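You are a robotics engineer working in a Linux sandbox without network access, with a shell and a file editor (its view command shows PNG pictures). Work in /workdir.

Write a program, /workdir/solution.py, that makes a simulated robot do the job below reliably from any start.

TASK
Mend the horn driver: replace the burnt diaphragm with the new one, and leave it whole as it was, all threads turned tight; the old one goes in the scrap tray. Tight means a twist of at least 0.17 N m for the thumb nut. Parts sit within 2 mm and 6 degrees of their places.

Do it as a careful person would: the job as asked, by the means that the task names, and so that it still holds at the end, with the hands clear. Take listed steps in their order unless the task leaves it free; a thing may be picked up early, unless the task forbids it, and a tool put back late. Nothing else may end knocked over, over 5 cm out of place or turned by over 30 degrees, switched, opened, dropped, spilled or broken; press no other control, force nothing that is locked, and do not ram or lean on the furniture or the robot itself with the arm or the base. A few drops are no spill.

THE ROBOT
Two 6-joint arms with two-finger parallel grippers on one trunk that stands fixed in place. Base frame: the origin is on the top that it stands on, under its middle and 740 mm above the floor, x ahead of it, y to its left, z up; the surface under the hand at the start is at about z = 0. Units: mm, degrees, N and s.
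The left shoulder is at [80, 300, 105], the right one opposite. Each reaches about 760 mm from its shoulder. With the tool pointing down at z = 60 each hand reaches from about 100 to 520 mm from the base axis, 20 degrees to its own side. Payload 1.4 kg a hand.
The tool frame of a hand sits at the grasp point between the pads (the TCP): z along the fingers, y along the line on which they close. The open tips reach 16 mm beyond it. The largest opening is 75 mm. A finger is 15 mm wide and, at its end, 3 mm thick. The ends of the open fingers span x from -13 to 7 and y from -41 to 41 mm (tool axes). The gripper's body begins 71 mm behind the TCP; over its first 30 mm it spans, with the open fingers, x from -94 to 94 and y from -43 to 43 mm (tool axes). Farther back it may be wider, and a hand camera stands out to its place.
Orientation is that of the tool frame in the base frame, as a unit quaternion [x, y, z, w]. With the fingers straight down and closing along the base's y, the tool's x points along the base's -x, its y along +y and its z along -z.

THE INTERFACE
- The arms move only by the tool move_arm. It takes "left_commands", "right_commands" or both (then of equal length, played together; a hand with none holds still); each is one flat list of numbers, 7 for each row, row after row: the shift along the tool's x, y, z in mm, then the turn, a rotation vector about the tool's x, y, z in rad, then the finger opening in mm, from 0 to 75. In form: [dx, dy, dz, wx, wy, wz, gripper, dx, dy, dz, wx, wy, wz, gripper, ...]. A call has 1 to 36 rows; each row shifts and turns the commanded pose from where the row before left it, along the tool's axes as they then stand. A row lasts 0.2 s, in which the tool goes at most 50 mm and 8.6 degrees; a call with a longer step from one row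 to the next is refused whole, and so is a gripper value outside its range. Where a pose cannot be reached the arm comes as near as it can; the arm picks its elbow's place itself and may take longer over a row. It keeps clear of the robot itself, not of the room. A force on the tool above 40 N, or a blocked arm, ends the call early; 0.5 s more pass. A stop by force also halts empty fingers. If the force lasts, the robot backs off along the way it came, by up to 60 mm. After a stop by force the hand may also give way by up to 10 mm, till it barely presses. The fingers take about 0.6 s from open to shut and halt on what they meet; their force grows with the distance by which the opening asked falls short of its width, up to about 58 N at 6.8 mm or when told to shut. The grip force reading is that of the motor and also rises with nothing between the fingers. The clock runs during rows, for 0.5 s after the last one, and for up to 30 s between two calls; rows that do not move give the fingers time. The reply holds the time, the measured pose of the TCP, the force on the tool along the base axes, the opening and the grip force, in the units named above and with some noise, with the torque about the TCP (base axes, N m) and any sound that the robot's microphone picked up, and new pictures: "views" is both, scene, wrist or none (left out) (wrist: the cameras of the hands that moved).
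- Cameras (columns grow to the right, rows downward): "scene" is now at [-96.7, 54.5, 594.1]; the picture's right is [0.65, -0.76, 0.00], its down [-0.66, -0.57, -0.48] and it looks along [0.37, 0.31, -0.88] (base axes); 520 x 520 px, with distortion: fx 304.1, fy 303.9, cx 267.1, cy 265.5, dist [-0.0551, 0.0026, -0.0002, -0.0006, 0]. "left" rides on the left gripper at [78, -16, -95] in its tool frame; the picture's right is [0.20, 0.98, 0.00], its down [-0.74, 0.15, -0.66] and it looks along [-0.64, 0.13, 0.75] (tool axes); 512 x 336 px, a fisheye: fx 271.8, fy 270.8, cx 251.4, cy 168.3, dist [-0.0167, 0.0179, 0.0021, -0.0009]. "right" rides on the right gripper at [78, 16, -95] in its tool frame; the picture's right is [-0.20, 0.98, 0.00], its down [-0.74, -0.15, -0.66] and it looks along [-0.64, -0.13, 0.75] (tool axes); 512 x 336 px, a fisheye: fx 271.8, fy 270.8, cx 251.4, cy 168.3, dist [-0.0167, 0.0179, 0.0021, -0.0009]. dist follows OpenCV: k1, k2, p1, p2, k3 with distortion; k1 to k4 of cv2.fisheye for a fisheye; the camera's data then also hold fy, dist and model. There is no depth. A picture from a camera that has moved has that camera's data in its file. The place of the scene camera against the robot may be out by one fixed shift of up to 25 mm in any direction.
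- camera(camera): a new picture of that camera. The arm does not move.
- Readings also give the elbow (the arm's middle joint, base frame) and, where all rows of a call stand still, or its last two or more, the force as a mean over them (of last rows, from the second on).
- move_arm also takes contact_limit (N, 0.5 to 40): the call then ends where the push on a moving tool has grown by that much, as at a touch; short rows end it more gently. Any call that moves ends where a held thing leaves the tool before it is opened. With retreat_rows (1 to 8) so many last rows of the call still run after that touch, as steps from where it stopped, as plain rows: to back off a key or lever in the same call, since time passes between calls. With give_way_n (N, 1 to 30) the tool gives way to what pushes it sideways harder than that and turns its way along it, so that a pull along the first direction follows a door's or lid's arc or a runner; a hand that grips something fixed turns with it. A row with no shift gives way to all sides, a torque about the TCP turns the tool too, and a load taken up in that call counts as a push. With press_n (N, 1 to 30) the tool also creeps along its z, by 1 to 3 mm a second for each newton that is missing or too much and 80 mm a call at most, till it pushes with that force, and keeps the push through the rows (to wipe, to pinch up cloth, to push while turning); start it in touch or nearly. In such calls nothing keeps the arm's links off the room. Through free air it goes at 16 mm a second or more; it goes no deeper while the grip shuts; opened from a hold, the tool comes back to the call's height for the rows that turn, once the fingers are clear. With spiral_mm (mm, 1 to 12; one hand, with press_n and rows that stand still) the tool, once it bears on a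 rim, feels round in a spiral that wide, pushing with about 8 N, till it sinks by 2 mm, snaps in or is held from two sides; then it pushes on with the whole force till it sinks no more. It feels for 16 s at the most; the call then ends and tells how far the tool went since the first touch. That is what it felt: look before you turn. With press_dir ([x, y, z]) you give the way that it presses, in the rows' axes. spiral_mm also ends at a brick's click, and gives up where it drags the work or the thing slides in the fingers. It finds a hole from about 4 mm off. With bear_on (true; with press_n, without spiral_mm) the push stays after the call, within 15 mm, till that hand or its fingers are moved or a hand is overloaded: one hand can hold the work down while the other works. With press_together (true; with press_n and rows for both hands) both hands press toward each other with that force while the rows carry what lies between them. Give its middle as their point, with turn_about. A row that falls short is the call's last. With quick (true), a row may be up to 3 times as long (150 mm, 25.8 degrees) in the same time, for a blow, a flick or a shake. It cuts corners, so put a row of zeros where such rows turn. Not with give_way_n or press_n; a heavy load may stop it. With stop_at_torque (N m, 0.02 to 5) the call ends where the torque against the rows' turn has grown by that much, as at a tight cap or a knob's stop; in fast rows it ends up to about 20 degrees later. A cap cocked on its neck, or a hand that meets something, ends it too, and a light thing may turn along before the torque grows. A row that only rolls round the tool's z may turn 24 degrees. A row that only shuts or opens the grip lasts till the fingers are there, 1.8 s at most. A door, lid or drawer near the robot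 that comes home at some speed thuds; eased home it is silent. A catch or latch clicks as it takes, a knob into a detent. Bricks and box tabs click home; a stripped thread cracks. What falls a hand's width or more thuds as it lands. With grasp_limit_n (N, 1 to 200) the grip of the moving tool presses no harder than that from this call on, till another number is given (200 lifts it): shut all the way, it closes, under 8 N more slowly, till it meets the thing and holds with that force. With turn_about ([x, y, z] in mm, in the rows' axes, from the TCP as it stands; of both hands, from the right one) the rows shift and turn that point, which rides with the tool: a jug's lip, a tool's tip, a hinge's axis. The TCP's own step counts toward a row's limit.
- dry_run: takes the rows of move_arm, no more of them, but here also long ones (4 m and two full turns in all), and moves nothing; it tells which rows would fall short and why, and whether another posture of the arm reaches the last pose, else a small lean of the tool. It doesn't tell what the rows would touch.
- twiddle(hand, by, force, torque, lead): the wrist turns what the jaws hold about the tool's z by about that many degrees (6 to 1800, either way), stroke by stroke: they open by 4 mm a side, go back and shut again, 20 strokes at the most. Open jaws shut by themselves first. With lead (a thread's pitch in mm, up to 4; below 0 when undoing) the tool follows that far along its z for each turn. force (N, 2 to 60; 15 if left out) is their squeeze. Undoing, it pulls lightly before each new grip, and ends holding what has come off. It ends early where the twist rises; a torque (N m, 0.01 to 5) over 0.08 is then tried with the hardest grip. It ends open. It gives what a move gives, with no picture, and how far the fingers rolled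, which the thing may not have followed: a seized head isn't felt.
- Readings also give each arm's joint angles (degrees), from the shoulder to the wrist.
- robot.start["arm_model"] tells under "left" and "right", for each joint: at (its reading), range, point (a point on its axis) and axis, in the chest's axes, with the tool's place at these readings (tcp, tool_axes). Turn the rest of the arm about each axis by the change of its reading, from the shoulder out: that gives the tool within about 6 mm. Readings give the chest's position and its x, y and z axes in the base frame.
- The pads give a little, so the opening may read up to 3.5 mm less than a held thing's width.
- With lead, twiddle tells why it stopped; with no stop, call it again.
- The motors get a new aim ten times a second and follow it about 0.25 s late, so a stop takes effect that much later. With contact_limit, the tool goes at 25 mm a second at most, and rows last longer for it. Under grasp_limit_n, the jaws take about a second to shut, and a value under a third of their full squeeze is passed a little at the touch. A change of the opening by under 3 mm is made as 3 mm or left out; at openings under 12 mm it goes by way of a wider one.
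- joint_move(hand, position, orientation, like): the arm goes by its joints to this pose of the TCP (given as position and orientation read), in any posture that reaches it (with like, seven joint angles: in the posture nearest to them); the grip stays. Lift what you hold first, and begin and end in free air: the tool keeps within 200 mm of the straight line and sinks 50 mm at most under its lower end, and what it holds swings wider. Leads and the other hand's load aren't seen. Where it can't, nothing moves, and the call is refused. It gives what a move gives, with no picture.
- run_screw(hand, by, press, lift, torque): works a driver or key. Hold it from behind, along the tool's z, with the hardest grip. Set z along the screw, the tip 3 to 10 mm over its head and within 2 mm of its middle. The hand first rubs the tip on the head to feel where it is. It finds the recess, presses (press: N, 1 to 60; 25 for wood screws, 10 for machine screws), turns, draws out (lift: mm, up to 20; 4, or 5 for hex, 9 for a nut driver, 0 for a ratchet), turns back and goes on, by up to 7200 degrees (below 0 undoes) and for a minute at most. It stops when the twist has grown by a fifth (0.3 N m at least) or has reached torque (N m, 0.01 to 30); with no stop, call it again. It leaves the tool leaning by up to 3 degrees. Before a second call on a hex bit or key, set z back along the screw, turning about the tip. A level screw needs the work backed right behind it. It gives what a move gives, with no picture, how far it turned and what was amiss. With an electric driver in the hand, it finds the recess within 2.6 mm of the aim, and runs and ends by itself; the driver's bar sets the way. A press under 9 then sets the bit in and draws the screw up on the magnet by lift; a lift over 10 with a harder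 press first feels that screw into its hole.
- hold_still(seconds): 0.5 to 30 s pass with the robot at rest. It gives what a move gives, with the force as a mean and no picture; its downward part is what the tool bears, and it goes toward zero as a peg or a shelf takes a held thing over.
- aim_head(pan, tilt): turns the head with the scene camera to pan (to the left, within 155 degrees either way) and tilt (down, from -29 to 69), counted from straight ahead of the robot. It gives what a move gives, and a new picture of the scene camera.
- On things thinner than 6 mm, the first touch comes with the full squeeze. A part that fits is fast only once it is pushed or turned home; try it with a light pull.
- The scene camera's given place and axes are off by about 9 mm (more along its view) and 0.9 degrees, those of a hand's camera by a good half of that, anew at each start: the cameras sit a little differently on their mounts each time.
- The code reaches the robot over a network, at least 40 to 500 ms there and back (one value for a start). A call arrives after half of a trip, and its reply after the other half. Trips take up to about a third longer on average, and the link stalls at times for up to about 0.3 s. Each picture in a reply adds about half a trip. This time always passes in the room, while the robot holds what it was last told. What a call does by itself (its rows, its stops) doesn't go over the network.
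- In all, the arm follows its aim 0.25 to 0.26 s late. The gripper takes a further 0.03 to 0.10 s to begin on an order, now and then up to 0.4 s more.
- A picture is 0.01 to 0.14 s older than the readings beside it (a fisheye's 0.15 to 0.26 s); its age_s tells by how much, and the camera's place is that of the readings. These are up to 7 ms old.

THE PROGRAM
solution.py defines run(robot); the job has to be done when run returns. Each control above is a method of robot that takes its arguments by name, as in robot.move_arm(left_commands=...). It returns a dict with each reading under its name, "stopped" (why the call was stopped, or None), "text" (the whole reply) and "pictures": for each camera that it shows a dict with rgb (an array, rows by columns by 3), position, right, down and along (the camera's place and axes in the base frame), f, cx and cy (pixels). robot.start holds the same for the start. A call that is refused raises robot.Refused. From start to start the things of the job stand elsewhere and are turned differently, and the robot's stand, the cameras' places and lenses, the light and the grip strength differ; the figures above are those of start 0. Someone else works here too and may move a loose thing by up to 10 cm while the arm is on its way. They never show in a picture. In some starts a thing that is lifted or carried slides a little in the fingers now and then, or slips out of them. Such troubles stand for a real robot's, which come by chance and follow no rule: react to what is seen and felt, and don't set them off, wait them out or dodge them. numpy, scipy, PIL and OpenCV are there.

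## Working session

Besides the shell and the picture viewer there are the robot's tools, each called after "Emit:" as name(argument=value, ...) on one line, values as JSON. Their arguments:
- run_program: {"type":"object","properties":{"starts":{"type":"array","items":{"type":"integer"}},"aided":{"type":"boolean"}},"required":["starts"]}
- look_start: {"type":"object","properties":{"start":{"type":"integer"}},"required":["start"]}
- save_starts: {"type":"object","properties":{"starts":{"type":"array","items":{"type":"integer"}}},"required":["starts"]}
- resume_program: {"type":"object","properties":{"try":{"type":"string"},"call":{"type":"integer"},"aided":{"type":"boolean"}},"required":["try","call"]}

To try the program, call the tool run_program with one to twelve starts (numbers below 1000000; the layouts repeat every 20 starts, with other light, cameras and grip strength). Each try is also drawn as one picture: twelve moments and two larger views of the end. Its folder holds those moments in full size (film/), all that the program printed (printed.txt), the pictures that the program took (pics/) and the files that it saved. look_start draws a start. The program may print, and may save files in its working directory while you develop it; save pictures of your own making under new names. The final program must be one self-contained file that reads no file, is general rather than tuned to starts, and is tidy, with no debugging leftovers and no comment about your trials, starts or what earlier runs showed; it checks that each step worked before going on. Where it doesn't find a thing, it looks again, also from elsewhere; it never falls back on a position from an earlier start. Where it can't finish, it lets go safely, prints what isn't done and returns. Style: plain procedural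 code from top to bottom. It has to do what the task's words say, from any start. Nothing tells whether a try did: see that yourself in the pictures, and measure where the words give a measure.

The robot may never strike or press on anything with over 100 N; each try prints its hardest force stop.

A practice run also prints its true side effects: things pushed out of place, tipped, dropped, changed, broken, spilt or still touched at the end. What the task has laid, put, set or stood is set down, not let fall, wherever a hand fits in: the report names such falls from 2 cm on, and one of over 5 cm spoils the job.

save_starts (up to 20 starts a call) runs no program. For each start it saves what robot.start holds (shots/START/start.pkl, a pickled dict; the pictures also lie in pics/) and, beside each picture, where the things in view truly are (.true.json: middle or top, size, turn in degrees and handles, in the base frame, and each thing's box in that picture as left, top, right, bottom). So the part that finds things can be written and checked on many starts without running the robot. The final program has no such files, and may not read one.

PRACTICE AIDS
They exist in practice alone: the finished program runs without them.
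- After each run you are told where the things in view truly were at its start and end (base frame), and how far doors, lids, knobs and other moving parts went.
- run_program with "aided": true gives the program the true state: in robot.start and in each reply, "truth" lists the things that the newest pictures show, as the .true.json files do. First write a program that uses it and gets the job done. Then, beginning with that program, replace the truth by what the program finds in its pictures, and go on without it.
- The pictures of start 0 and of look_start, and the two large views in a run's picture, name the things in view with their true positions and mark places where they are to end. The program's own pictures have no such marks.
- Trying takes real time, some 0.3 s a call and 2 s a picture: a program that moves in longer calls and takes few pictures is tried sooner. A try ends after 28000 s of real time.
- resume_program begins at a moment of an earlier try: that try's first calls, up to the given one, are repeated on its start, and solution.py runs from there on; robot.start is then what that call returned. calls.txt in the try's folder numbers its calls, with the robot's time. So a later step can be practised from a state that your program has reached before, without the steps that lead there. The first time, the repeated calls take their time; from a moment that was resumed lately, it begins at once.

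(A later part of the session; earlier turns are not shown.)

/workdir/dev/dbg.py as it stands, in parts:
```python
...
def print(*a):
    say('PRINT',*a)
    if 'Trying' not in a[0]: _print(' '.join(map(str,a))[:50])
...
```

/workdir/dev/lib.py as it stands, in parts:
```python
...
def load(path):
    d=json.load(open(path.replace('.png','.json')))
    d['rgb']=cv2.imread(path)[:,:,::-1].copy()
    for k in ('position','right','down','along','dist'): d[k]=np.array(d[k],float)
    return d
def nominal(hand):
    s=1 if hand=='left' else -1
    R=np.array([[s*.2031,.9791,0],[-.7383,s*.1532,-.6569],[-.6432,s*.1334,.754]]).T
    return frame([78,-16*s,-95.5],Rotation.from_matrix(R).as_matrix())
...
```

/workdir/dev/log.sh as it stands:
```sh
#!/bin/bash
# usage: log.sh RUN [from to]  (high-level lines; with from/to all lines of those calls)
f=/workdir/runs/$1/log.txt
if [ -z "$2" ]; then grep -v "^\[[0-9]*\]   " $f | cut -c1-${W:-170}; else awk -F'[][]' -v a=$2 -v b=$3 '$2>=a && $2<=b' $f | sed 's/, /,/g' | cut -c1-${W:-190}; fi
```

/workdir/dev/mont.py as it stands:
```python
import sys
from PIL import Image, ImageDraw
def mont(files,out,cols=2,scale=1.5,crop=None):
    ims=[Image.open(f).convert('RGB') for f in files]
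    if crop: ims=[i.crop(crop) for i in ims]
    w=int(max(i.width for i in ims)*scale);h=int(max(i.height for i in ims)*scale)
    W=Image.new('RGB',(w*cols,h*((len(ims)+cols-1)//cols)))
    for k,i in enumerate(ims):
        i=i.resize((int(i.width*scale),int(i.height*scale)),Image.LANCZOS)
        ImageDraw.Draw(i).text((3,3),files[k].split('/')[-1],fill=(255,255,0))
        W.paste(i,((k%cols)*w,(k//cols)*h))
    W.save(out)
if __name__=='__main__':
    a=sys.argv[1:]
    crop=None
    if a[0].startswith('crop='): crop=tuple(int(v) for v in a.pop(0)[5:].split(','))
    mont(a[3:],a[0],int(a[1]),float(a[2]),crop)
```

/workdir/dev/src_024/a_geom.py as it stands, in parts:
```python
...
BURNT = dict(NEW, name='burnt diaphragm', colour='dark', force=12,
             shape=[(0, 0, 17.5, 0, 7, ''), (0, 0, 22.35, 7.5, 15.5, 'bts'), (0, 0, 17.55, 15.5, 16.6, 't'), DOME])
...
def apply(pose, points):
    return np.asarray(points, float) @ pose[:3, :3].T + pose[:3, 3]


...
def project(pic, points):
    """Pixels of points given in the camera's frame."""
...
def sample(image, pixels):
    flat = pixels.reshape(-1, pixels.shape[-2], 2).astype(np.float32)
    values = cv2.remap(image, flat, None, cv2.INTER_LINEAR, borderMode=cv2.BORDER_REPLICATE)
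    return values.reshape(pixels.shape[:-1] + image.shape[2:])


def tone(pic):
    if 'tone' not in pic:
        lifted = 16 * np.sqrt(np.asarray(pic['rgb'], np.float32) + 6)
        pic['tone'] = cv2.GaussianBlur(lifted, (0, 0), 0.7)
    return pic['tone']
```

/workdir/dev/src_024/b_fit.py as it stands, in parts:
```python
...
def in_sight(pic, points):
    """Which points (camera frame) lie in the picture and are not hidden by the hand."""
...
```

```bash
cd /workdir; ls runs/024_start1021 runs/024_start1021/film; cat runs/024_start1021/printed.txt | head -20; python3 - <<'E'
import json,glob
for s in (0,1,2,3,4):
    f=glob.glob(f'shots/{s}/pics/*scene*.true.json')[0]
    for t in json.load(open(f)) if isinstance(json.load(open(f)),list) else json.load(open(f)).get('things',[]):
        if any(w in t['name'] for w in ('leaf','magnet','board','lead','ring')): print(s,{k:v for k,v in t.items() if k!='box'})
E
```

```text
runs/024_start1021:
calls.txt
film
film.png
fits.pkl
log.txt
looks.pkl
parts.pkl
pics
printed.txt
solution.py
states.pkl

runs/024_start1021/film:
00_0s.png
01_38s.png
02_84s.png
03_122s.png
04_199s.png
05_315s.png
06_485s.png
07_632s.png
08_780s.png
09_914s.png
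10_1130s.png
11_1349s.png
The horn driver is mended.
0 {'name': 'yellow patch lead', 'centre': [370.0, -300.0, 3.0], 'corners': [[395.0, -344.0, 2.0], [413.0, -231.0, 7.0], [327.0, -231.0, 7.0], [333.0, -340.0, 2.0]], 'top_z': 7.0}
0 {'name': 'horn driver magnet', 'centre': [285.0, 305.0, 49.0], 'size': [140.0, 140.0, 65.0], 'yaw': -90.0, 'tilt': 0, 'foot_top_z': [16.0, 81.0]}
0 {'name': 'driver board', 'centre': [315.0, 210.0, 12.0], 'size': [620.0, 260.0, 24.0], 'yaw': -90.0, 'tilt': 0, 'foot_top_z': [0.0, 24.0]}
0 {'name': 'blue patch lead', 'centre': [245.0, -300.0, 3.0], 'corners': [[277.0, -336.0, 2.0], [288.0, -231.0, 7.0], [202.0, -231.0, 7.0], [211.0, -338.0, 2.0]], 'top_z': 7.0}
0 {'name': 'driver leaflet', 'centre': [587.0, 500.0, 133.0], 'size': [420.0, 193.0, 265.0], 'yaw': -87.0, 'tilt': 0, 'foot_top_z': [0.0, 265.0]}
1 {'name': 'driver leaflet', 'centre': [584.0, 318.0, 133.0], 'size': [420.0, 193.0, 265.0], 'yaw': -88.0, 'tilt': 0, 'foot_top_z': [0.0, 265.0]}
1 {'name': 'horn driver magnet', 'centre': [285.0, 105.0, 49.0], 'size': [140.0, 140.0, 65.0], 'yaw': -90.0, 'tilt': 0, 'foot_top_z': [16.0, 81.0]}
1 {'name': 'yellow patch lead', 'centre': [370.0, -500.0, 3.0], 'corners': [[395.0, -544.0, 2.0], [413.0, -431.0, 7.0], [327.0, -431.0, 7.0], [333.0, -540.0, 2.0]], 'top_z': 7.0}
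2 {'name': 'driver leaflet', 'centre': [571.0, 351.0, 133.0], 'size': [420.0, 193.0, 265.0], 'yaw': -89.0, 'tilt': 0, 'foot_top_z': [0.0, 265.0]}
2 {'name': 'horn driver magnet', 'centre': [285.0, 105.0, 49.0], 'size': [140.0, 140.0, 65.0], 'yaw': -90.0, 'tilt': 0, 'foot_top_z': [16.0, 81.0]}
2 {'name': 'yellow patch lead', 'centre': [370.0, -500.0, 3.0], 'corners': [[395.0, -544.0, 2.0], [413.0, -431.0, 7.0], [327.0, -431.0, 7.0], [333.0, -540.0, 2.0]], 'top_z': 7.0}
3 {'name': 'driver leaflet', 'centre': [585.0, 263.0, 133.0], 'size': [420.0, 193.0, 265.0], 'yaw': -85.0, 'tilt': 0, 'foot_top_z': [0.0, 265.0]}
3 {'name': 'horn driver magnet', 'centre': [285.0, 105.0, 49.0], 'size': [140.0, 140.0, 65.0], 'yaw': -90.0, 'tilt': 0, 'foot_top_z': [16.0, 81.0]}
3 {'name': 'yellow patch lead', 'centre': [370.0, -500.0, 3.0], 'corners': [[395.0, -544.0, 2.0], [413.0, -431.0, 7.0], [327.0, -431.0, 7.0], [333.0, -540.0, 2.0]], 'top_z': 7.0}
4 {'name': 'yellow patch lead', 'centre': [370.0, -300.0, 3.0], 'corners': [[395.0, -344.0, 2.0], [413.0, -231.0, 7.0], [327.0, -231.0, 7.0], [333.0, -340.0, 2.0]], 'top_z': 7.0}
4 {'name': 'horn driver magnet', 'centre': [285.0, 305.0, 49.0], 'size': [140.0, 140.0, 65.0], 'yaw': -90.0, 'tilt': 0, 'foot_top_z': [16.0, 81.0]}
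4 {'name': 'driver board', 'centre': [315.0, 210.0, 12.0], 'size': [620.0, 260.0, 24.0], 'yaw': -90.0, 'tilt': 0, 'foot_top_z': [0.0, 24.0]}
4 {'name': 'blue patch lead', 'centre': [245.0, -300.0, 3.0], 'corners': [[277.0, -336.0, 2.0], [288.0, -231.0, 7.0], [202.0, -231.0, 7.0], [211.0, -338.0, 2.0]], 'top_z': 7.0}
4 {'name': 'driver leaflet', 'centre': [579.0, 446.0, 133.0], 'size': [420.0, 193.0, 265.0], 'yaw': -90.0, 'tilt': 0, 'foot_top_z': [0.0, 265.0]}
```

View /workdir/runs/024_start1021/film.png

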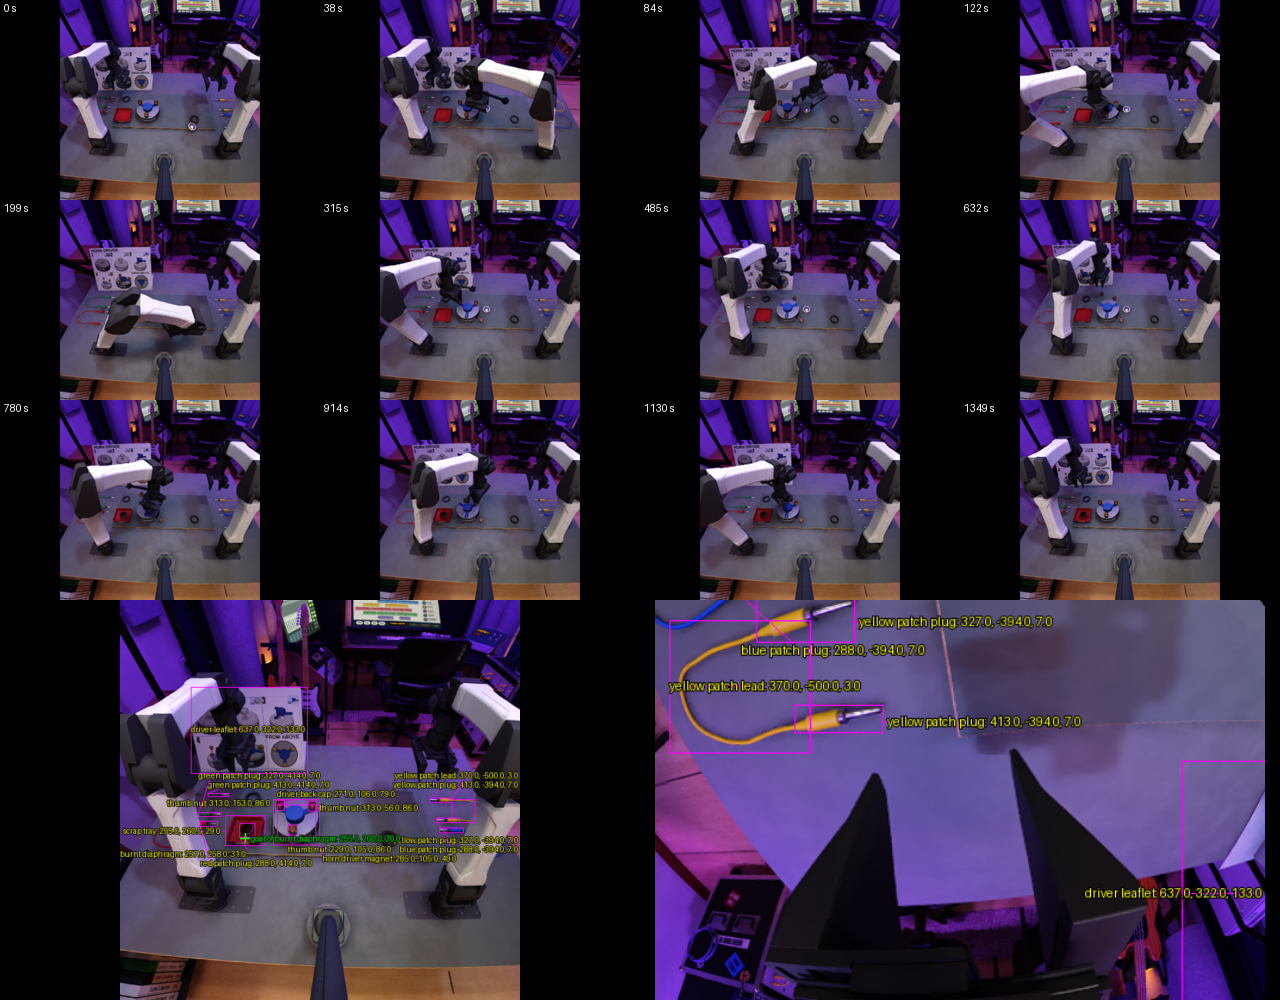

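```bash
cd /workdir; python3 - <<'E'
import json,glob
for s in range(20):
    f=glob.glob(f'shots/{s}/pics/*scene*.true.json')[0]
    J=json.load(open(f)); J=J if isinstance(J,list) else J.get('things',[])
    print(s,[(t['name'][:10],t['centre'],t.get('yaw')) for t in J if any(w in t['name'] for w in ('leaf','magnet'))], sorted({t['name'] for t in J}-{'driver leaflet','horn driver magnet','yellow patch lead','blue patch lead','driver board'}) if s==0 else '')
E
python3 dev/rec.py 024_start1023 500 600; W=250 dev/log.sh 024_start1023 550 557 | grep -v fit
```

```text
0 [('horn drive', [285.0, 305.0, 49.0], -90.0), ('driver lea', [587.0, 500.0, 133.0], -87.0)] ['blue patch plug', 'driver back cap', 'new diaphragm', 'scrap tray', 'scrap tray inside', 'thumb nut', 'yellow patch plug']
1 [('driver lea', [584.0, 318.0, 133.0], -88.0), ('horn drive', [285.0, 105.0, 49.0], -90.0)] 
2 [('driver lea', [571.0, 351.0, 133.0], -89.0), ('horn drive', [285.0, 105.0, 49.0], -90.0)] 
3 [('driver lea', [585.0, 263.0, 133.0], -85.0), ('horn drive', [285.0, 105.0, 49.0], -90.0)] 
4 [('horn drive', [285.0, 305.0, 49.0], -90.0), ('driver lea', [579.0, 446.0, 133.0], -90.0)] 
5 [('horn drive', [285.0, 305.0, 49.0], -90.0), ('driver lea', [579.0, 431.0, 133.0], -87.0)] 
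6 [('driver lea', [580.0, 329.0, 133.0], -87.0), ('horn drive', [285.0, 105.0, 49.0], -90.0)] 
7 [('horn drive', [285.0, 305.0, 49.0], -90.0), ('driver lea', [584.0, 483.0, 133.0], -85.0)] 
8 [('driver lea', [570.0, 325.0, 133.0], -87.0), ('horn drive', [285.0, 105.0, 49.0], -90.0)] 
9 [('horn drive', [285.0, 305.0, 49.0], -90.0), ('driver lea', [577.0, 511.0, 133.0], -86.0)] 
10 [('horn drive', [285.0, 305.0, 49.0], -90.0), ('driver lea', [564.0, 575.0, 133.0], -89.0)] 
11 [('driver lea', [571.0, 344.0, 133.0], -88.0), ('horn drive', [285.0, 105.0, 49.0], -90.0)] 
12 [('horn drive', [285.0, 305.0, 49.0], -90.0), ('driver lea', [579.0, 526.0, 133.0], -88.0)] 
13 [('driver lea', [584.0, 266.0, 133.0], -95.0), ('horn drive', [285.0, 105.0, 49.0], -90.0)] 
14 [('driver lea', [597.0, 291.0, 133.0], -91.0), ('horn drive', [285.0, 105.0, 49.0], -90.0)] 
15 [('driver lea', [581.0, 283.0, 133.0], -94.0), ('horn drive', [285.0, 105.0, 49.0], -90.0)] 
16 [('horn drive', [285.0, 305.0, 49.0], -90.0), ('driver lea', [594.0, 475.0, 133.0], -88.0)] 
17 [('horn drive', [285.0, 305.0, 49.0], -90.0), ('driver lea', [583.0, 493.0, 133.0], -90.0)] 
18 [('horn drive', [285.0, 305.0, 49.0], -90.0), ('driver lea', [586.0, 550.0, 133.0], -93.0)] 
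19 [('horn drive', [285.0, 305.0, 49.0], -90.0), ('driver lea', [587.0, 469.0, 133.0], -95.0)] 
501 T['nut 389,152,116 t1 y-50'] | 502 T['nut 367,119,28 t91 y-90'] | 502 ** the nut slipped out of the fingers | 505 in nut>None | 507 in nut>[348,119,29]/90 | 509 in nut>[348,119,29]/90 | 509 grasp nut [348,119,29]/90 grip [2,0,0] | 526 hold p90 | 542 put T['nut 389,132,28 t90 y-32'] | 548 in nut>[376,122,29]/88 | 548 grasp nut [376,122,29]/88 grip [2,0,42] | 556 !! stopped in row 1 (hand): the arm was blocked; the commanded pose is now the measured on | 556 ** stopped in row 1 (hand): the arm was blocked; the commanded pose is now the measured on | 561 in nut>[375,122,29]/87 | 561 grasp nut [375,122,29]/87 grip [2,0,42] | 570 !! stopped in row 1 (hand): the arm was blocked (forearm on something outside); the comman | 570 ** stopped in row 1 (hand): the arm was blocked (forearm on something outside); the comman | 575 in nut>[377,122,25]/88 | 575 grasp nut [377,122,25]/88 grip [2,0,42] | 584 !! stopped in row 1 (hand): the force on the tool changed by as much as was asked; the com | 584 ** stopped in row 1 (hand): the force on the tool changed by as much as was asked; the com | 588 in nut>[377,121,26]/88 | 588 grasp nut [377,121,26]/88 grip [2,0,42]
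[550]   . move l 13 [-18.6,15.8,-2.5] -89 g40  t 860.9 [394.7,137.0,126.1] F [1.2,-0.1,0.6] M [-0.02,0.02,-0.06] w 40.0 0.1 j [84.0,76.9]  
[551]   . move l 6 [-18.3,-3.7,31.6] -1 g40  t 863.0 [399.6,143.5,93.4] F [-4.0,-0.4,0.0] M [0.01,-0.02,0.0] w 40.0 0.1 j [87.2,57.5]  
[552]   . move l 1 [0.0,0.0,0.0] 0 g40 views=wrist t 863.9 [399.5,143.7,93.1] F [-2.9,-1.0,0.2] M [0.02,-0.04,0.01] w 40.0 0.0 j [87.2,57.5]  
[553]   . move l 2 [-16.8,-0.5,20.3] 0 g40  t 865.4 [401.3,141.5,75.0] F [2.4,-0.5,1.0] M [0.02,0.04,0.0] w 40.0 0.1 j [83.6,57.0]  
[554]   . move l 1 [-5.1,2.6,6.4] 0 g40  t 866.2 [400.6,141.5,74.4] F [-0.4,-0.1,2.4] M [0.02,0.03,0.01] w 40.0 0.1 j [83.4,56.3]  the left forearm leant on something,up to 7 N
[555]   . move l 1 [-4.9,2.1,5.8] -1 g40  t 867.1 [399.8,142.0,73.0] F [-1.5,-0.6,3.1] M [-0.01,0.07,0.02] w 40.0 0.0 j [83.4,56.3]  the left forearm leant on something,up to 9 N
[556]   . move l 1 [-3.9,1.1,4.8] 0 g40  t 868.2 [398.7,142.4,72.2] F [-1.9,-0.7,-0.3] M [0.01,-0.04,0.03] w 40.0 0.1 j [83.6,56.4] stopped in row 1 (left hand): the arm was blocked; the commanded pose is now the measured one the left forearm leant o
[556] !! stopped in row 1 (left hand): the arm was blocked; the commanded pose is now the measured one the left forearm leant on something,up to 22 N | stops so far: 1 | stopped in row 1 (left hand): the arm was blocked; the commanded pose is now the
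[556] PRINT Trying again: stopped in row 1 (left hand): the arm was blocked; the commanded pose is now the measured one
[557]   . move l 7 [22.7,5.3,-58.4] 0 g40  t 869.1 [404.7,151.2,86.2] F [-2.0,-1.5,0.2] M [0.0,0.03,0.01] w 40.0 0.0 j [87.2,55.3]  left hand out of reach,approached as far as the arm can: row 1 (row 1: joint 4 at its end (1 is at the shoulder); shor
```

```bash
cd /workdir; python3 dev/rec.py 024_start1024 335 400; W=210 dev/log.sh 024_start1024 338 353 | grep -v "^\[[0-9]*\]   \. move l [0-9]* .*views" | cut -c1-170 | tail -32; python3 dev/rec.py 024_start1026 371 470; cat dev/show.py | head -40
```

```text
335 T['burnt di 257,396,36 t129 y71'] | 335 ** the burnt slipped out of the fingers | 338 in burnt>[376,471,42]/172 | 340 in burnt>[372,464,60]/149 | 341 <tray_in [311,419,228]/138 [375,468,50]>None | 343 in burnt>[373,465,57]/153 | 343 grasp burnt [373,465,57]/153 grip [0,200,0] | 353 ** the fingers missed the burnt | 357 in burnt>[372,468,56]/152 | 358 <tray_in [305,414,231]/139 [377,469,46]>None | 360 in burnt>[373,467,56]/152 | 360 grasp burnt [373,467,56]/152 grip [0,199,0] | 374 ** the fingers missed the burnt | 378 in burnt>[372,468,56]/152 | 379 <tray_in [306,414,234]/138 [376,469,47]>None | 381 in burnt>[373,467,57]/152 | 381 grasp burnt [373,467,57]/152 grip [0,198,0] | 394 ** the fingers missed the burnt | 398 in burnt>[372,468,55]/152 | 399 <tray_in [303,415,232]/138 [377,469,46]>None
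[341] <tray_in [311.6,419.3,228.8]/138 [375.94,468.79,50.6] -> None
[342]   . move l 1 [7.6,-7.4,-3.6] 1 g65  t 557.6 [376.7,460.6,130.8] F [2.5,1.5,-0.3] M [0.01,-0.01,0.0] w 65.0 0.0 j [86.2,-3.0]  
[342]   truth ['horn dri 285,305,49 t0 y-90']
[343]   fit n=4 q 0.42 d [0.8,7.7,-2.2] [0.1,0.3,0.0]
[343]   fit n=4 q 0.4 d [-3.3,2.4,0.9] [0.3,-0.2,-0.0]
[343]   fit n=4 q 0.57 d [11.0,3.0,4.6] [-1.0,-1.3,0.0]
[343]   fit n=4 q 0.64 d [7.5,2.2,6.6] [-10.1,2.4,0.0]
[343]   fit n=4 q 0.59 d [8.8,7.0,11.7] [-10.4,2.9,0.2]
[343]   fit n=4 q 0.73 d [-3.2,4.7,-14.3] [12.4,5.9,0.0]
[343]   fit n=4 q 0.75 d [-7.2,2.6,-12.9] [12.2,6.0,-0.0]
[343]   fit n=4 q 0.62 d [3.5,-4.5,13.1] [5.3,4.0,0.0]
[343]   fit n=4 q 0.77 d [-3.8,-6.2,-17.5] [-9.2,4.9,-0.0]
[343]   fit n=4 q 0.62 d [2.0,3.2,4.2] [-3.4,-4.5,-0.0]
[343]   fit n=4 q 0.78 d [-5.7,-1.6,-15.7] [-9.1,5.0,0.0]
[343]   fit n=4 q 0.6 d [-15.8,-6.5,-16.9] [-13.1,24.5,-0.0]
[343]   fit n=4 q 0.59 d [5.9,6.0,12.9] [-2.4,1.0,0.0]
[343]   fit n=4 q 0.61 d [2.0,-1.7,14.3] [4.2,2.4,0.0]
[343] <part_in left burnt diaphragm -> [373.1,465.9,57.5]/153
[343] <locate burnt diaphragm -> left
[343] grasp left burnt diaphragm [373.1,465.9,57.5]/153 grip [0,200.29,0]
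[344]   . move l 2 [-2.3,1.7,-3.2] 7 g60  t 562.9 [374.6,460.7,133.0] F [-1.8,0.2,-1.7] M [0.02,-0.05,0.06] w 60.0 0.0 j [86.8,-8.9]  
[345]   . move l 2 [-4.8,0.7,25.7] 0 g60  t 564.0 [379.8,463.4,110.3] F [1.4,0.8,1.0] M [-0.01,-0.01,0.0] w 60.0 0.1 j [80.6,-9.5]  
[346]   fit n=4 q 0.59 d [1.4,1.6,-1.8] [0.8,0.4,-0.0]
[347]   . move l 1 [2.9,1.4,22.9] 0 g60  t 565.9 [376.4,463.8,86.2] F [4.2,1.1,0.7] M [0.0,0.01,0.01] w 60.0 0.1 j [74.8,-9.8]  
[348]   fit n=4 q 0.7 d [1.7,0.5,-0.9] [0.3,-0.3,-0.0]
[349]   . move l 1 [1.1,1.5,22.4] 0 g60 conta=9.0 t 568.5 [375.3,463.8,66.0] F [1.4,-0.3,-0.1] M [0.01,0.0,-0.01] w 60.0 0.1 j [70.1,-9.9]  
[350]   . move l 1 [0.8,1.0,2.4] 0 g60 conta=9.0 t 569.3 [374.3,465.3,64.9] F [0.2,0.2,0.3] M [-0.05,-0.02,0.02] w 60.0 0.0 j [69.9,-9.9]  
[351]   fit n=4 q 0.57 d [1.4,0.5,2.2] [-0.8,-1.9,-0.0]
[352]   . move l 1 [0.3,0.2,3.9] 0 g60 conta=9.0 t 571.2 [373.4,465.5,61.3] F [0.2,-0.7,-0.2] M [0.01,0.01,0.04] w 60.0 0.0 j [69.1,-10.4]  
[353]   . move l 2 [0.0,0.0,0.0] 0 g0 grasp=12 t 575.8 [373.3,465.3,61.3] F [-0.2,0.9,-0.7] M [-0.03,-0.01,0.03] w 0.3 0.1 j [69.1,-10.3]  
[353] <take_hold MISHAP the fingers missed the burnt diaphragm
[353] PRINT Trying again: the fingers missed the burnt diaphragm
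371 T['burnt di 277,195,35 t138 y99'] | 371 ** the burnt slipped out of the fingers | 374 in burnt>[382,277,33]/167 | 376 in burnt>[375,282,24]/122 | 377 <tray_in [303,267,226]/138 [381,274,18]>None | 379 in burnt>[381,284,28]/145 | 379 grasp burnt [381,284,28]/145 grip [2,0,20] | 383 ** the burnt is not where it was | 387 in burnt>[381,285,27]/141 | 388 <tray_in [301,273,232]/137 [382,278,19]>None | 390 in burnt>[380,285,27]/140 | 390 grasp burnt [380,285,27]/140 grip [2,0,0] | 402 ** the burnt is not where it was | 406 in burnt>[381,285,28]/139 | 407 <tray_in [301,272,232]/137 [382,278,19]>None | 409 in burnt>[381,285,28]/142 | 409 grasp burnt [381,285,28]/142 grip [2,0,20] | 413 ** the burnt is not where it was | 417 in burnt>[369,274,63]/159 | 418 <tray_in [302,274,232]/137 [373,276,52]>None | 420 in burnt>[376,281,23]/124 | 420 grasp burnt [376,281,23]/124 grip [2,0,0] | 429 ** the burnt is not where it was | 433 in burnt>[384,271,13]/152 | 434 <tray_in [304,276,232]/137 [385,275,3]>None | 436 in burnt>[376,280,24]/124 | 436 grasp burnt [376,280,24]/124 grip [2,0,0] | 439 ** the burnt is not where it was | 442 in burnt>[381,284,28]/141 | 443 <tray_in [297,268,233]/137 [382,278,19]>None | 445 in burnt>[370,276,59]/159 | 445 grasp burnt [370,276,59]/159 grip [0,226,20] | 467 ** the fingers missed the burnt
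exec(open('/workdir/dev/lib.py').read())
# show.py run call,call,... [scale] [crop] [cols]
a=sys.argv[1:];F=pickle.load(open(f'/workdir/runs/{a[0]}/fits.pkl','rb'))
calls=[int(c) for c in a[1].split(',')] if a[1]!='all' else sorted(F)
sc=float(a[2]) if len(a)>2 else 1.5
crop=[int(v) for v in a[3].split(',')] if len(a)>3 and a[3]!='-' else None
ims=[]
for c in calls:
    c=min(F,key=lambda k:abs(k-c));pic,fits=F[c]
    cols=[(0,255,0),(255,255,0),(0,255,255),(255,0,255),(255,128,0)]
    ims.append(draw(pic,[(over(pic,f[0],f[2],f[4]),cols[i%5]) for i,f in enumerate(fits)] if not os.environ.get('RAW') else [],sc,crop,text='%d: '%c+' '.join('%.2f'%f[3] for f in fits)))
save(ims,cols=int(a[4]) if len(a)>4 else 2)
```

```bash
cd /workdir; grep -h "truth.*burnt" runs/024_start1024/log.txt | tail -3 | cut -c1-200; grep -h "truth.*burnt" runs/024_start1026/log.txt | tail -3| cut -c1-200; RAW=1 python3 dev/show.py 024_start1024 338,343 1.3 - 2; cp pics/a.png pics/b.png; RAW=1 python3 dev/show.py 024_start1026 374,379 1.3 - 2; python3 dev/mont.py pics/c.png 1 1 pics/b.png pics/a.png; cat dev/looks.py; cat dev/eval_looks.py
```

```text
[309]   truth ['burnt di 285,305,73 t0 y-90']
[334]   truth ['burnt di 286,306,117 t0 y-90']
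[335]   truth ['burnt di 257,396,36 t129 y71']
[370]   truth ['burnt di 284,105,116 t0 y-90']
[371]   truth ['burnt di 277,195,35 t138 y99']
[429]   truth ['burnt di 277,195,35 t138 y100']
exec(open('/workdir/dev/lib.py').read())
def cases(pattern='021_*',name='thumb nut'):
    for d in sorted(glob.glob('/workdir/runs/'+pattern)):
        if not os.path.exists(d+'/looks.pkl'): continue
        L=pickle.load(open(d+'/looks.pkl','rb'));F=pickle.load(open(d+'/fits.pkl','rb'))
        for call,(blob,hand,k,middle,span,truth,res,cpu) in sorted(L.items()):
            job=pickle.loads(blob);part=job['parts'][k]
            if part['name']!=name: continue
            arm=[a for a in job['arms'] if a['name']==hand][0]
            pic=dict(F[call][0],mount=arm['mount'],width=float(reading(arm,'width')))
            yield dict(run=os.path.basename(d),call=call,job=job,arm=arm,part=part,pic=pic,middle=middle,span=span,truth=[t for t in truth if name.split()[-1] in t['name']],res=res,view=camera(arm))
exec(open('/workdir/dev/looks.py').read())
import time,collections
SC=collections.defaultdict(list);LAST=[0];_max=max
def max(*a,**k):
    r=_max(*a,**k)
    if isinstance(a[0],list) and a[0] and isinstance(a[0][0],tuple) and a[0][0][1] is None: LAST[0]=_max([x[0] for x in a[0][1:]],default=0)
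    return r
C=collections.Counter();tiles=[];t0=time.time();seen=set();n=0
for c in cases(sys.argv[1]):
    job,view,pic,part=c['job'],c['view'],c['pic'],c['part']
    key=(c['run'],tuple(np.round(view[:3,3]/15)),str(c['truth']))
    if key in seen: continue
    seen.add(key);n+=1
    picture=lambda arm:pic
    r=part_in(job,c['arm'],part,c['middle'],c['span'])
    view=camera(c['arm']);off=job['driver'][:3,3]-[285,305 if job['driver'][1,3]>200 else 105,0]
    others=[middle_of(o,pose_of(job,o)) for o in job['nuts'] if o is not part]
    T=[dict(t,c=np.array(t['centre'])+off) for t in c['truth']];T=[t for t in T if all(norm(t['c']-o)>14 for o in others)]
    covers=covers_of(job,part,view)
    vis=[t for t in T if np.abs(t['c']-c['middle'])[:2].max()<c['span'] and in_view(pic,NUT['shape'],inv(view)@frame(t['c']-[0,0,13]),covers)>.7]
    if r is None: k='missed' if vis else 'none';P=vis[0]['c'] if vis else None
    else:
        P=apply(r,[0,0,13]);t=min(T,key=lambda t:norm(t['c']-P),default=None)
        k='false' if t is None or norm(t['c']-P)>25 else 'level' if abs(t['c'][2]-P[2])>8 else 'ok' if abs(t['tilt']-lean(r))<20 else 'lean'
    C[k]+=1;SC[k].append(LAST[0])
    if k not in('ok','none'):
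        u,v=project(pic,apply(inv(view),P));u=np.clip(u,34,478);v=np.clip(v,34,302)
        a=draw(pic,[(over(pic,NUT['shape'],inv(view)@r,covers),(0,255,0))] if r is not None else [],2.2,(u-34,v-34,u+34,v+34))
        cv2.putText(a,'%s %d %s'%(c['run'][-2:],c['call'],k),(2,10),0,.4,(255,255,0));tiles.append(a)
        if r is not None: cv2.putText(a,'%d,%d,%d l%d'%(*P,lean(r)),(2,144),0,.4,(255,255,0))
print({k:np.round(np.percentile(v,[0,10,50,90,100]),2).tolist() for k,v in SC.items()});print(C,(time.time()-t0)/n)
if tiles: save(tiles[:40],cols=8)
```

View /workdir/pics/c.png

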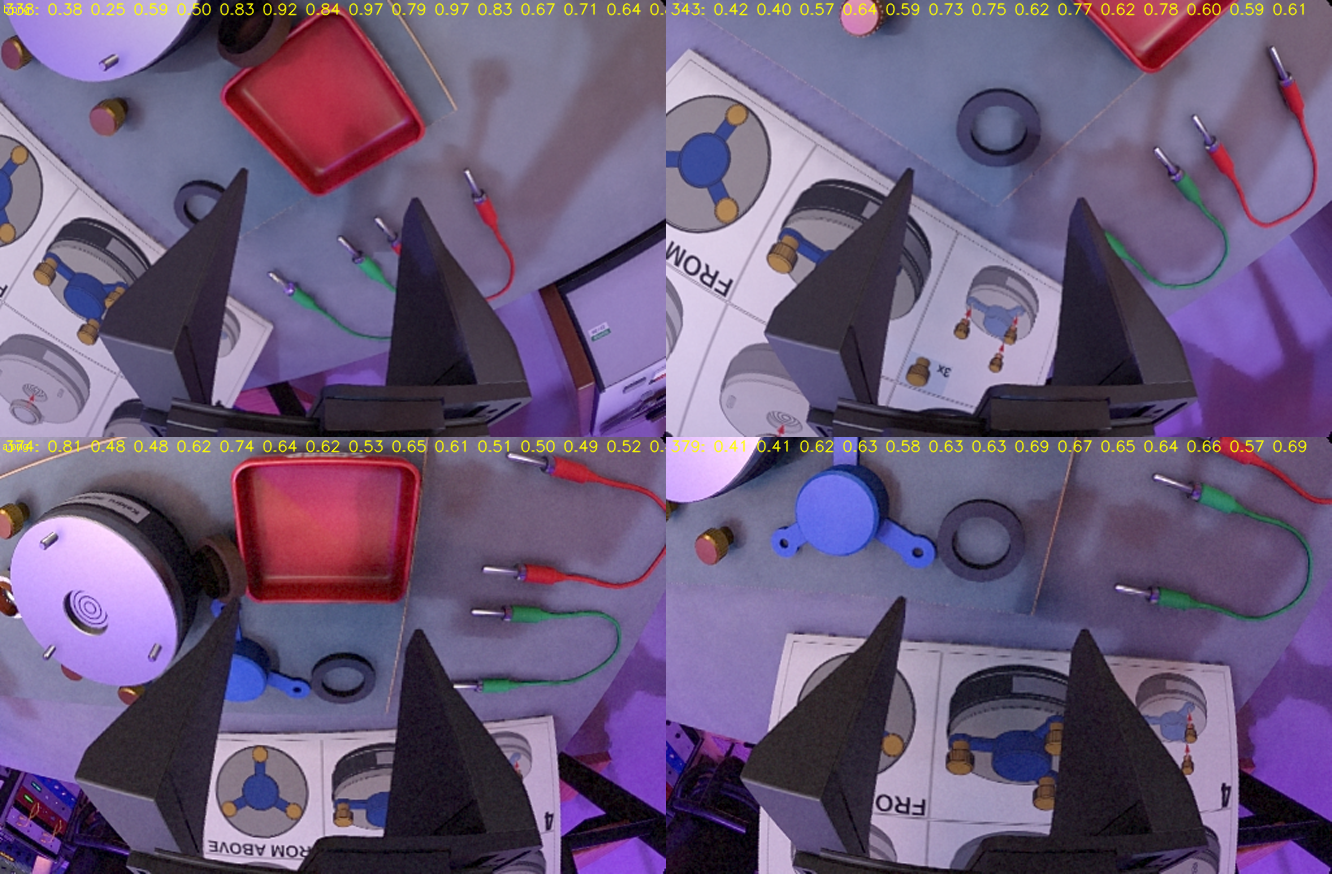

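```bash
cd /workdir; for d in runs/0*; do f=$d/calls.txt; [ -f $f ] || continue; if [ -f $d/log.txt ]; then grep -H "^\[[0-9]*\] !! .*left the tool" $d/log.txt | grep -v FORCED | cut -c1-130; fi; done; head -5 runs/022_start49/calls.txt; grep -c "" runs/022_start49/calls.txt; grep -H "Trying" runs/022_*/printed.txt | cut -c1-110 | awk -F: '{c[$1]++; if(c[$1]<3) print}'; cat dev/lib.py
```

```text
runs/013_start1/log.txt:[137] !! stopped in row 2 (left hand): the held thing left the tool; the commanded pose is now the measure
runs/013_start1/log.txt:[167] !! stopped in row 2 (left hand): the held thing left the tool; the commanded pose is now the measure
runs/013_start1/log.txt:[182] !! stopped in row 2 (left hand): the held thing left the tool; the commanded pose is now the measure
runs/015_start4/log.txt:[182] !! stopped in row 1 (left hand): the held thing left the tool; the commanded pose is now the measure
runs/018_start8/log.txt:[51] !! stopped in row 1 (right hand): the held thing left the tool; the commanded pose is now the measure
runs/018_start8/log.txt:[89] !! stopped in row 1 (right hand): the held thing left the tool; the commanded pose is now the measure
runs/020_start23/log.txt:[84] !! stopped in row 11 (left hand): the held thing left the tool; the commanded pose is now the measur
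runs/020_start28/log.txt:[335] !! stopped in row 3 (left hand): the held thing left the tool; the commanded pose is now the measur
runs/020_start34/log.txt:[87] !! stopped in row 18 (left hand): the held thing left the tool; the commanded pose is now the measur
runs/021_start1011/log.txt:[50] !! stopped in row 5 (right hand): the held thing left the tool; the commanded pose is now the meas
runs/021_start1011/log.txt:[403] !! stopped in row 1 (left hand): the held thing left the tool; the commanded pose is now the meas
runs/023_start48/log.txt:[270] !! stopped in row 1 (left hand): the held thing left the tool; the commanded pose is now the measur
runs/023_start49/log.txt:[157] !! stopped in row 4 (left hand): the held thing left the tool; the commanded pose is now the measur
runs/023_start49/log.txt:[417] !! stopped in row 1 (left hand): the held thing left the tool; the commanded pose is now the measur
runs/024_start1020/log.txt:[195] !! stopped in row 4 (left hand): the held thing left the tool; the commanded pose is now the meas
1 0.6 s camera
2 2.2 s move_arm
3 3.8 s move_arm
4 5.1 s move_arm
5 6.0 s move_arm
491
runs/022_start40/printed.txt:Trying again: stopped in row 1 (left hand): the force on the tool changed by as m
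runs/022_start40/printed.txt:Trying again: the fingers missed the new diaphragm
runs/022_start44/printed.txt:Trying again: the driver is not where it was
runs/022_start44/printed.txt:Trying again: the driver is not where it was
runs/022_start48/printed.txt:Trying again: the thumb nut is not where it was
runs/022_start48/printed.txt:Trying again: a thumb nut does not catch its thread
runs/022_start49/printed.txt:Trying again: the thumb nut is not where it was
runs/022_start49/printed.txt:Trying again: the thumb nut was not found
runs/022_start50/printed.txt:Trying again: the thumb nut is not where it was
runs/022_start50/printed.txt:Trying again: the thumb nut was not found
import glob,pickle,json,sys,os
for f in sorted(glob.glob('/workdir/src/[a-x]_*.py')): exec(open(f).read())
def load(path):
    d=json.load(open(path.replace('.png','.json')))
    d['rgb']=cv2.imread(path)[:,:,::-1].copy()
    for k in ('position','right','down','along','dist'): d[k]=np.array(d[k],float)
    return d
def nominal(hand):
    s=1 if hand=='left' else -1
    R=np.array([[s*.2031,.9791,0],[-.7383,s*.1532,-.6569],[-.6432,s*.1334,.754]]).T
    return frame([78,-16*s,-95.5],Rotation.from_matrix(R).as_matrix())
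def draw(pic,uvs,scale=3,crop=None,gamma=.7,text=None):
    im=(255*(pic['rgb']/255.)**gamma).astype('uint8')
    im=cv2.resize(im,None,fx=scale,fy=scale,interpolation=cv2.INTER_CUBIC)
    for uv,col in uvs:
        for u,v in np.asarray(uv).reshape(-1,2):
            if abs(u)<2000 and abs(v)<2000: cv2.circle(im,(int(((u+.5)*scale-.5)*8),int(((v+.5)*scale-.5)*8)),6,col,-1,cv2.LINE_AA,3)
    if crop: im=np.ascontiguousarray(im[int(crop[1]*scale):int(crop[3]*scale),int(crop[0]*scale):int(crop[2]*scale)])
    if text: cv2.putText(im,text,(4,14),0,.5,(255,255,0),1,cv2.LINE_AA)
    return im
def save(ims,path='/workdir/pics/a.png',cols=2):
    h=max(i.shape[0] for i in ims);w=max(i.shape[1] for i in ims)
    W=np.zeros((h*((len(ims)+cols-1)//cols),w*cols,3),'uint8')
    for k,i in enumerate(ims): W[k//cols*h:k//cols*h+i.shape[0],k%cols*w:k%cols*w+i.shape[1]]=i
    cv2.imwrite(path,W[:,:,::-1])
def over(pic,shape,pose,covers=()): return project(pic,apply(pose,visible_outline(pic,shape,pose,covers)[0]))
def ba(data,mk,G,keys,iters=4,reach=2):
    """data: list of [pic, pose, covers]; refine geometry G[keys] and the poses."""
    from scipy.optimize import least_squares
    for it in range(iters):
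        ms=[]
        for pic,pose,covers in data:
            sh=mk(G);eye=inv(pose)[:3,3];P,Tn=outline(sh,eye)
            ok=in_sight(pic,apply(pose,P))&~behind_drums(P,eye,sh,-.3)
            for cover,where in covers: ok&=~behind_drums(apply(inv(where)@pose,P),inv(where)[:3,3],cover,1.5)
            # numeric derivative of points by geometry, through drum ids
            ids=np.concatenate([[k]*len(outline([d],eye)[0]) for k,d in enumerate(sh) if d[5].strip('s') or (d[5] and math.hypot(eye[0]-d[0],eye[1]-d[1])>1.5*d[2])])
            P,Tn,ids=P[ok],Tn[ok],ids[ok];uv,n=pixels_and_normals(pic,pose,P,Tn);off,st=nearest_edges(pic,uv,n,reach)
            D=np.array([d[:5] for d in sh],float)[ids];u=(P[:,:2]-D[:,:2])/D[:,2:3];t=(P[:,2]-D[:,3])/(D[:,4]-D[:,3])
            ms.append((ids,u,t,uv+off[:,None]*n,n,np.clip(st/12,0,1)))
        def f(x):
            g=dict(G);g.update(zip(keys,x));A=np.array([d[:5] for d in mk(g)],float);out=[]
            for i,(d,(ids,u,t,q,n,w)) in enumerate(zip(data,ms)):
                D=A[ids];P=np.c_[D[:,:2]+u*D[:,2:3],D[:,3]+t*(D[:,4]-D[:,3])]
                out.append(w*((project(d[0],apply(nudged(d[1],x[len(keys)+6*i:][:6],np.zeros(3)),P))-q)*n).sum(1))
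            return np.r_[np.concatenate(out),.05*x[len(keys):]]
        s=least_squares(f,np.r_[[G[k] for k in keys],np.zeros(6*len(data))],loss='cauchy',f_scale=.4,max_nfev=12)
        G.update(zip(keys,s.x));print({k:round(float(G[k]),2) for k in keys},round(np.median(np.abs(s.fun)),3))
        for i,d in enumerate(data): d[1]=nudged(d[1],s.x[len(keys)+6*i:][:6],np.zeros(3))
```

```bash
cd /workdir; cat > /tmp/h1.py <<'E'
exec(open('/workdir/dev/lib.py').read())
for d in sorted(glob.glob('/workdir/runs/02[0134]_*')):
    if not os.path.exists(d+'/fits.pkl'): continue
    F=pickle.load(open(d+'/fits.pkl','rb'));B=[];R=[];N=[]
    for c,(pic,fits) in F.items():
        if 'fisheye'!=pic.get('model'): continue
        for f in fits:
            sh,pose,q=f[0],f[2],f[3]
            a=np.linspace(0,6.28,24)
            if q<.7: continue
            if sh==BURNT['shape'] and len(fits)<4: P=np.vstack([np.c_[r*np.cos(a),r*np.sin(a),16+0*a] for r in (6,12,19)]);L=B
            elif len(sh)>=5 and sh[0][2]==70: P=np.c_[100+22*np.cos(a),185+22*np.sin(a),24+0*a];L=R
            else: continue
            pts=apply(pose,P);pic.setdefault('mount',nominal('left'));pic.setdefault('width',40)
            s=in_sight(pic,pts)
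            if s.mean()<.9: continue
            t=np.log(sample(tone(pic),project(pic,pts[s])));u=np.log(np.median(tone(pic)[::4,::4].reshape(-1,3),0))
            m=np.median(t,0);L.append([m[1]-u[1],m[0]-m[2],m[0]-m[2]-u[0]+u[2],m[0]-m[1]])
        pic.pop('tone',None)
    f=lambda L:' '.join('%.2f..%.2f'%tuple(np.percentile(np.array(L)[:,k],[15,85])) for k in range(4)) if L else '-'
    print(d[-9:],'B',len(B),f(B),'| R',len(R),f(R))
E
python3 /tmp/h1.py
```

```text
0_start21 B 0 - | R 15 -0.07..-0.03 -0.19..-0.17 -0.04..-0.01 0.01..0.03
0_start22 B 0 - | R 15 -0.06..-0.02 -0.18..-0.16 -0.05..-0.02 0.02..0.03
0_start23 B 0 - | R 1 -0.08..-0.08 -0.22..-0.22 -0.01..-0.01 -0.02..-0.02
0_start24 B 0 - | R 37 -0.06..0.07 -0.18..-0.15 -0.05..0.00 -0.00..0.02
0_start26 B 0 - | R 14 -0.09..-0.05 -0.22..-0.20 -0.04..-0.02 0.00..0.01
0_start28 B 0 - | R 18 -0.09..-0.04 -0.21..-0.19 -0.05..-0.03 -0.02..0.00
0_start31 B 0 - | R 14 -0.08..-0.03 -0.18..-0.16 -0.04..-0.01 -0.00..0.01
0_start33 B 0 - | R 15 -0.07..-0.04 -0.07..-0.05 -0.05..-0.02 0.07..0.08
0_start34 B 0 - | R 1 -0.08..-0.08 -0.14..-0.14 -0.05..-0.05 0.04..0.04
0_start36 B 0 - | R 34 -0.03..0.01 -0.15..-0.12 -0.02..-0.00 0.02..0.04
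0_start37 B 0 - | R 40 -0.05..-0.00 -0.22..-0.19 -0.06..-0.00 -0.01..0.02
0_start39 B 0 - | R 35 -0.04..0.07 -0.18..-0.15 -0.05..0.01 0.01..0.03
start1000 B 7 -0.87..-0.73 0.22..0.26 0.32..0.38 0.27..0.31 | R 40 -0.06..-0.01 -0.22..-0.20 -0.05..-0.02 -0.03..0.00
start1002 B 0 - | R 1 -0.07..-0.07 -0.15..-0.15 -0.03..-0.03 0.03..0.03
start1005 B 2 -0.87..-0.80 0.22..0.27 0.26..0.36 0.25..0.31 | R 15 -0.05..-0.00 -0.17..-0.16 -0.04..-0.03 0.01..0.02
start1011 B 0 - | R 3 -0.05..-0.04 -0.19..-0.18 -0.02..-0.01 0.01..0.02
1_start23 B 2 -1.03..-0.82 0.08..0.14 0.25..0.25 0.19..0.23 | R 16 -0.06..-0.02 -0.23..-0.22 -0.04..-0.01 -0.03..-0.02
1_start34 B 1 -1.08..-1.08 0.07..0.07 0.19..0.19 0.17..0.17 | R 16 -0.05..-0.02 -0.15..-0.14 -0.05..-0.00 0.02..0.03
start1000 B 0 - | R 6 -0.07..-0.01 -0.19..-0.17 0.00..0.01 -0.01..0.01
start1002 B 0 - | R 3 -0.25..-0.09 -0.17..-0.15 -0.02..-0.02 0.03..0.04
start1005 B 2 -0.85..-0.76 0.26..0.29 0.28..0.39 0.29..0.30 | R 54 -0.06..0.01 -0.18..-0.15 -0.03..0.00 -0.00..0.02
start1007 B 0 - | R 8 -0.18..-0.07 -0.23..-0.10 -0.16..0.05 -0.02..0.09
start1011 B 0 - | R 1 -0.03..-0.03 -0.19..-0.19 -0.02..-0.02 0.01..0.01
3_start48 B 6 -1.12..-0.90 0.06..0.19 0.19..0.30 0.25..0.31 | R 16 -0.05..-0.02 -0.19..-0.17 -0.05..-0.01 -0.01..0.00
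3_start49 B 6 -0.87..-0.75 0.28..0.32 0.34..0.39 0.32..0.36 | R 39 -0.07..0.03 -0.16..-0.13 -0.04..0.01 0.02..0.05
3_start50 B 2 -0.93..-0.91 0.22..0.24 0.29..0.34 0.32..0.34 | R 36 -0.05..0.01 -0.19..-0.16 -0.04..-0.01 0.00..0.03
start1020 B 2 -0.85..-0.75 0.25..0.29 0.28..0.37 0.28..0.30 | R 34 -0.07..-0.02 -0.19..-0.15 -0.04..-0.00 -0.00..0.04
start1021 B 2 -1.05..-0.77 0.11..0.22 0.23..0.24 0.23..0.26 | R 11 -0.07..-0.03 -0.19..-0.17 -0.03..0.00 -0.00..0.01
start1022 B 1 -1.08..-1.08 0.10..0.10 0.24..0.24 0.18..0.18 | R 19 -0.05..-0.01 -0.19..-0.17 -0.05..-0.02 0.00..0.02
start1023 B 6 -1.02..-0.89 0.13..0.25 0.23..0.35 0.24..0.33 | R 25 -0.12..-0.03 -0.18..-0.17 -0.04..-0.01 -0.01..0.01
start1024 B 6 -0.46..-0.30 -0.18..-0.04 -0.04..0.09 0.05..0.13 | R 6 -0.03..0.06 -0.19..-0.18 -0.08..-0.04 -0.01..0.00
start1025 B 0 - | R 27 -0.16..-0.01 -0.16..-0.11 -0.02..0.02 0.01..0.07
start1026 B 4 -0.86..-0.50 -0.07..0.05 0.04..0.17 0.11..0.19 | R 6 -0.06..-0.03 -0.19..-0.16 -0.08..-0.02 0.01..0.02
start1027 B 0 - | R 45 -0.16..-0.03 -0.11..-0.05 -0.04..0.04 0.05..0.11
start1028 B 1 -1.04..-1.04 0.06..0.06 0.20..0.20 0.13..0.13 | R 19 -0.30..-0.05 -0.21..-0.18 -0.06..-0.02 -0.01..0.02
start1029 B 2 -0.86..-0.78 0.24..0.25 0.29..0.34 0.28..0.30 | R 51 -0.06..0.03 -0.22..-0.18 -0.05..-0.01 -0.01..0.01
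```

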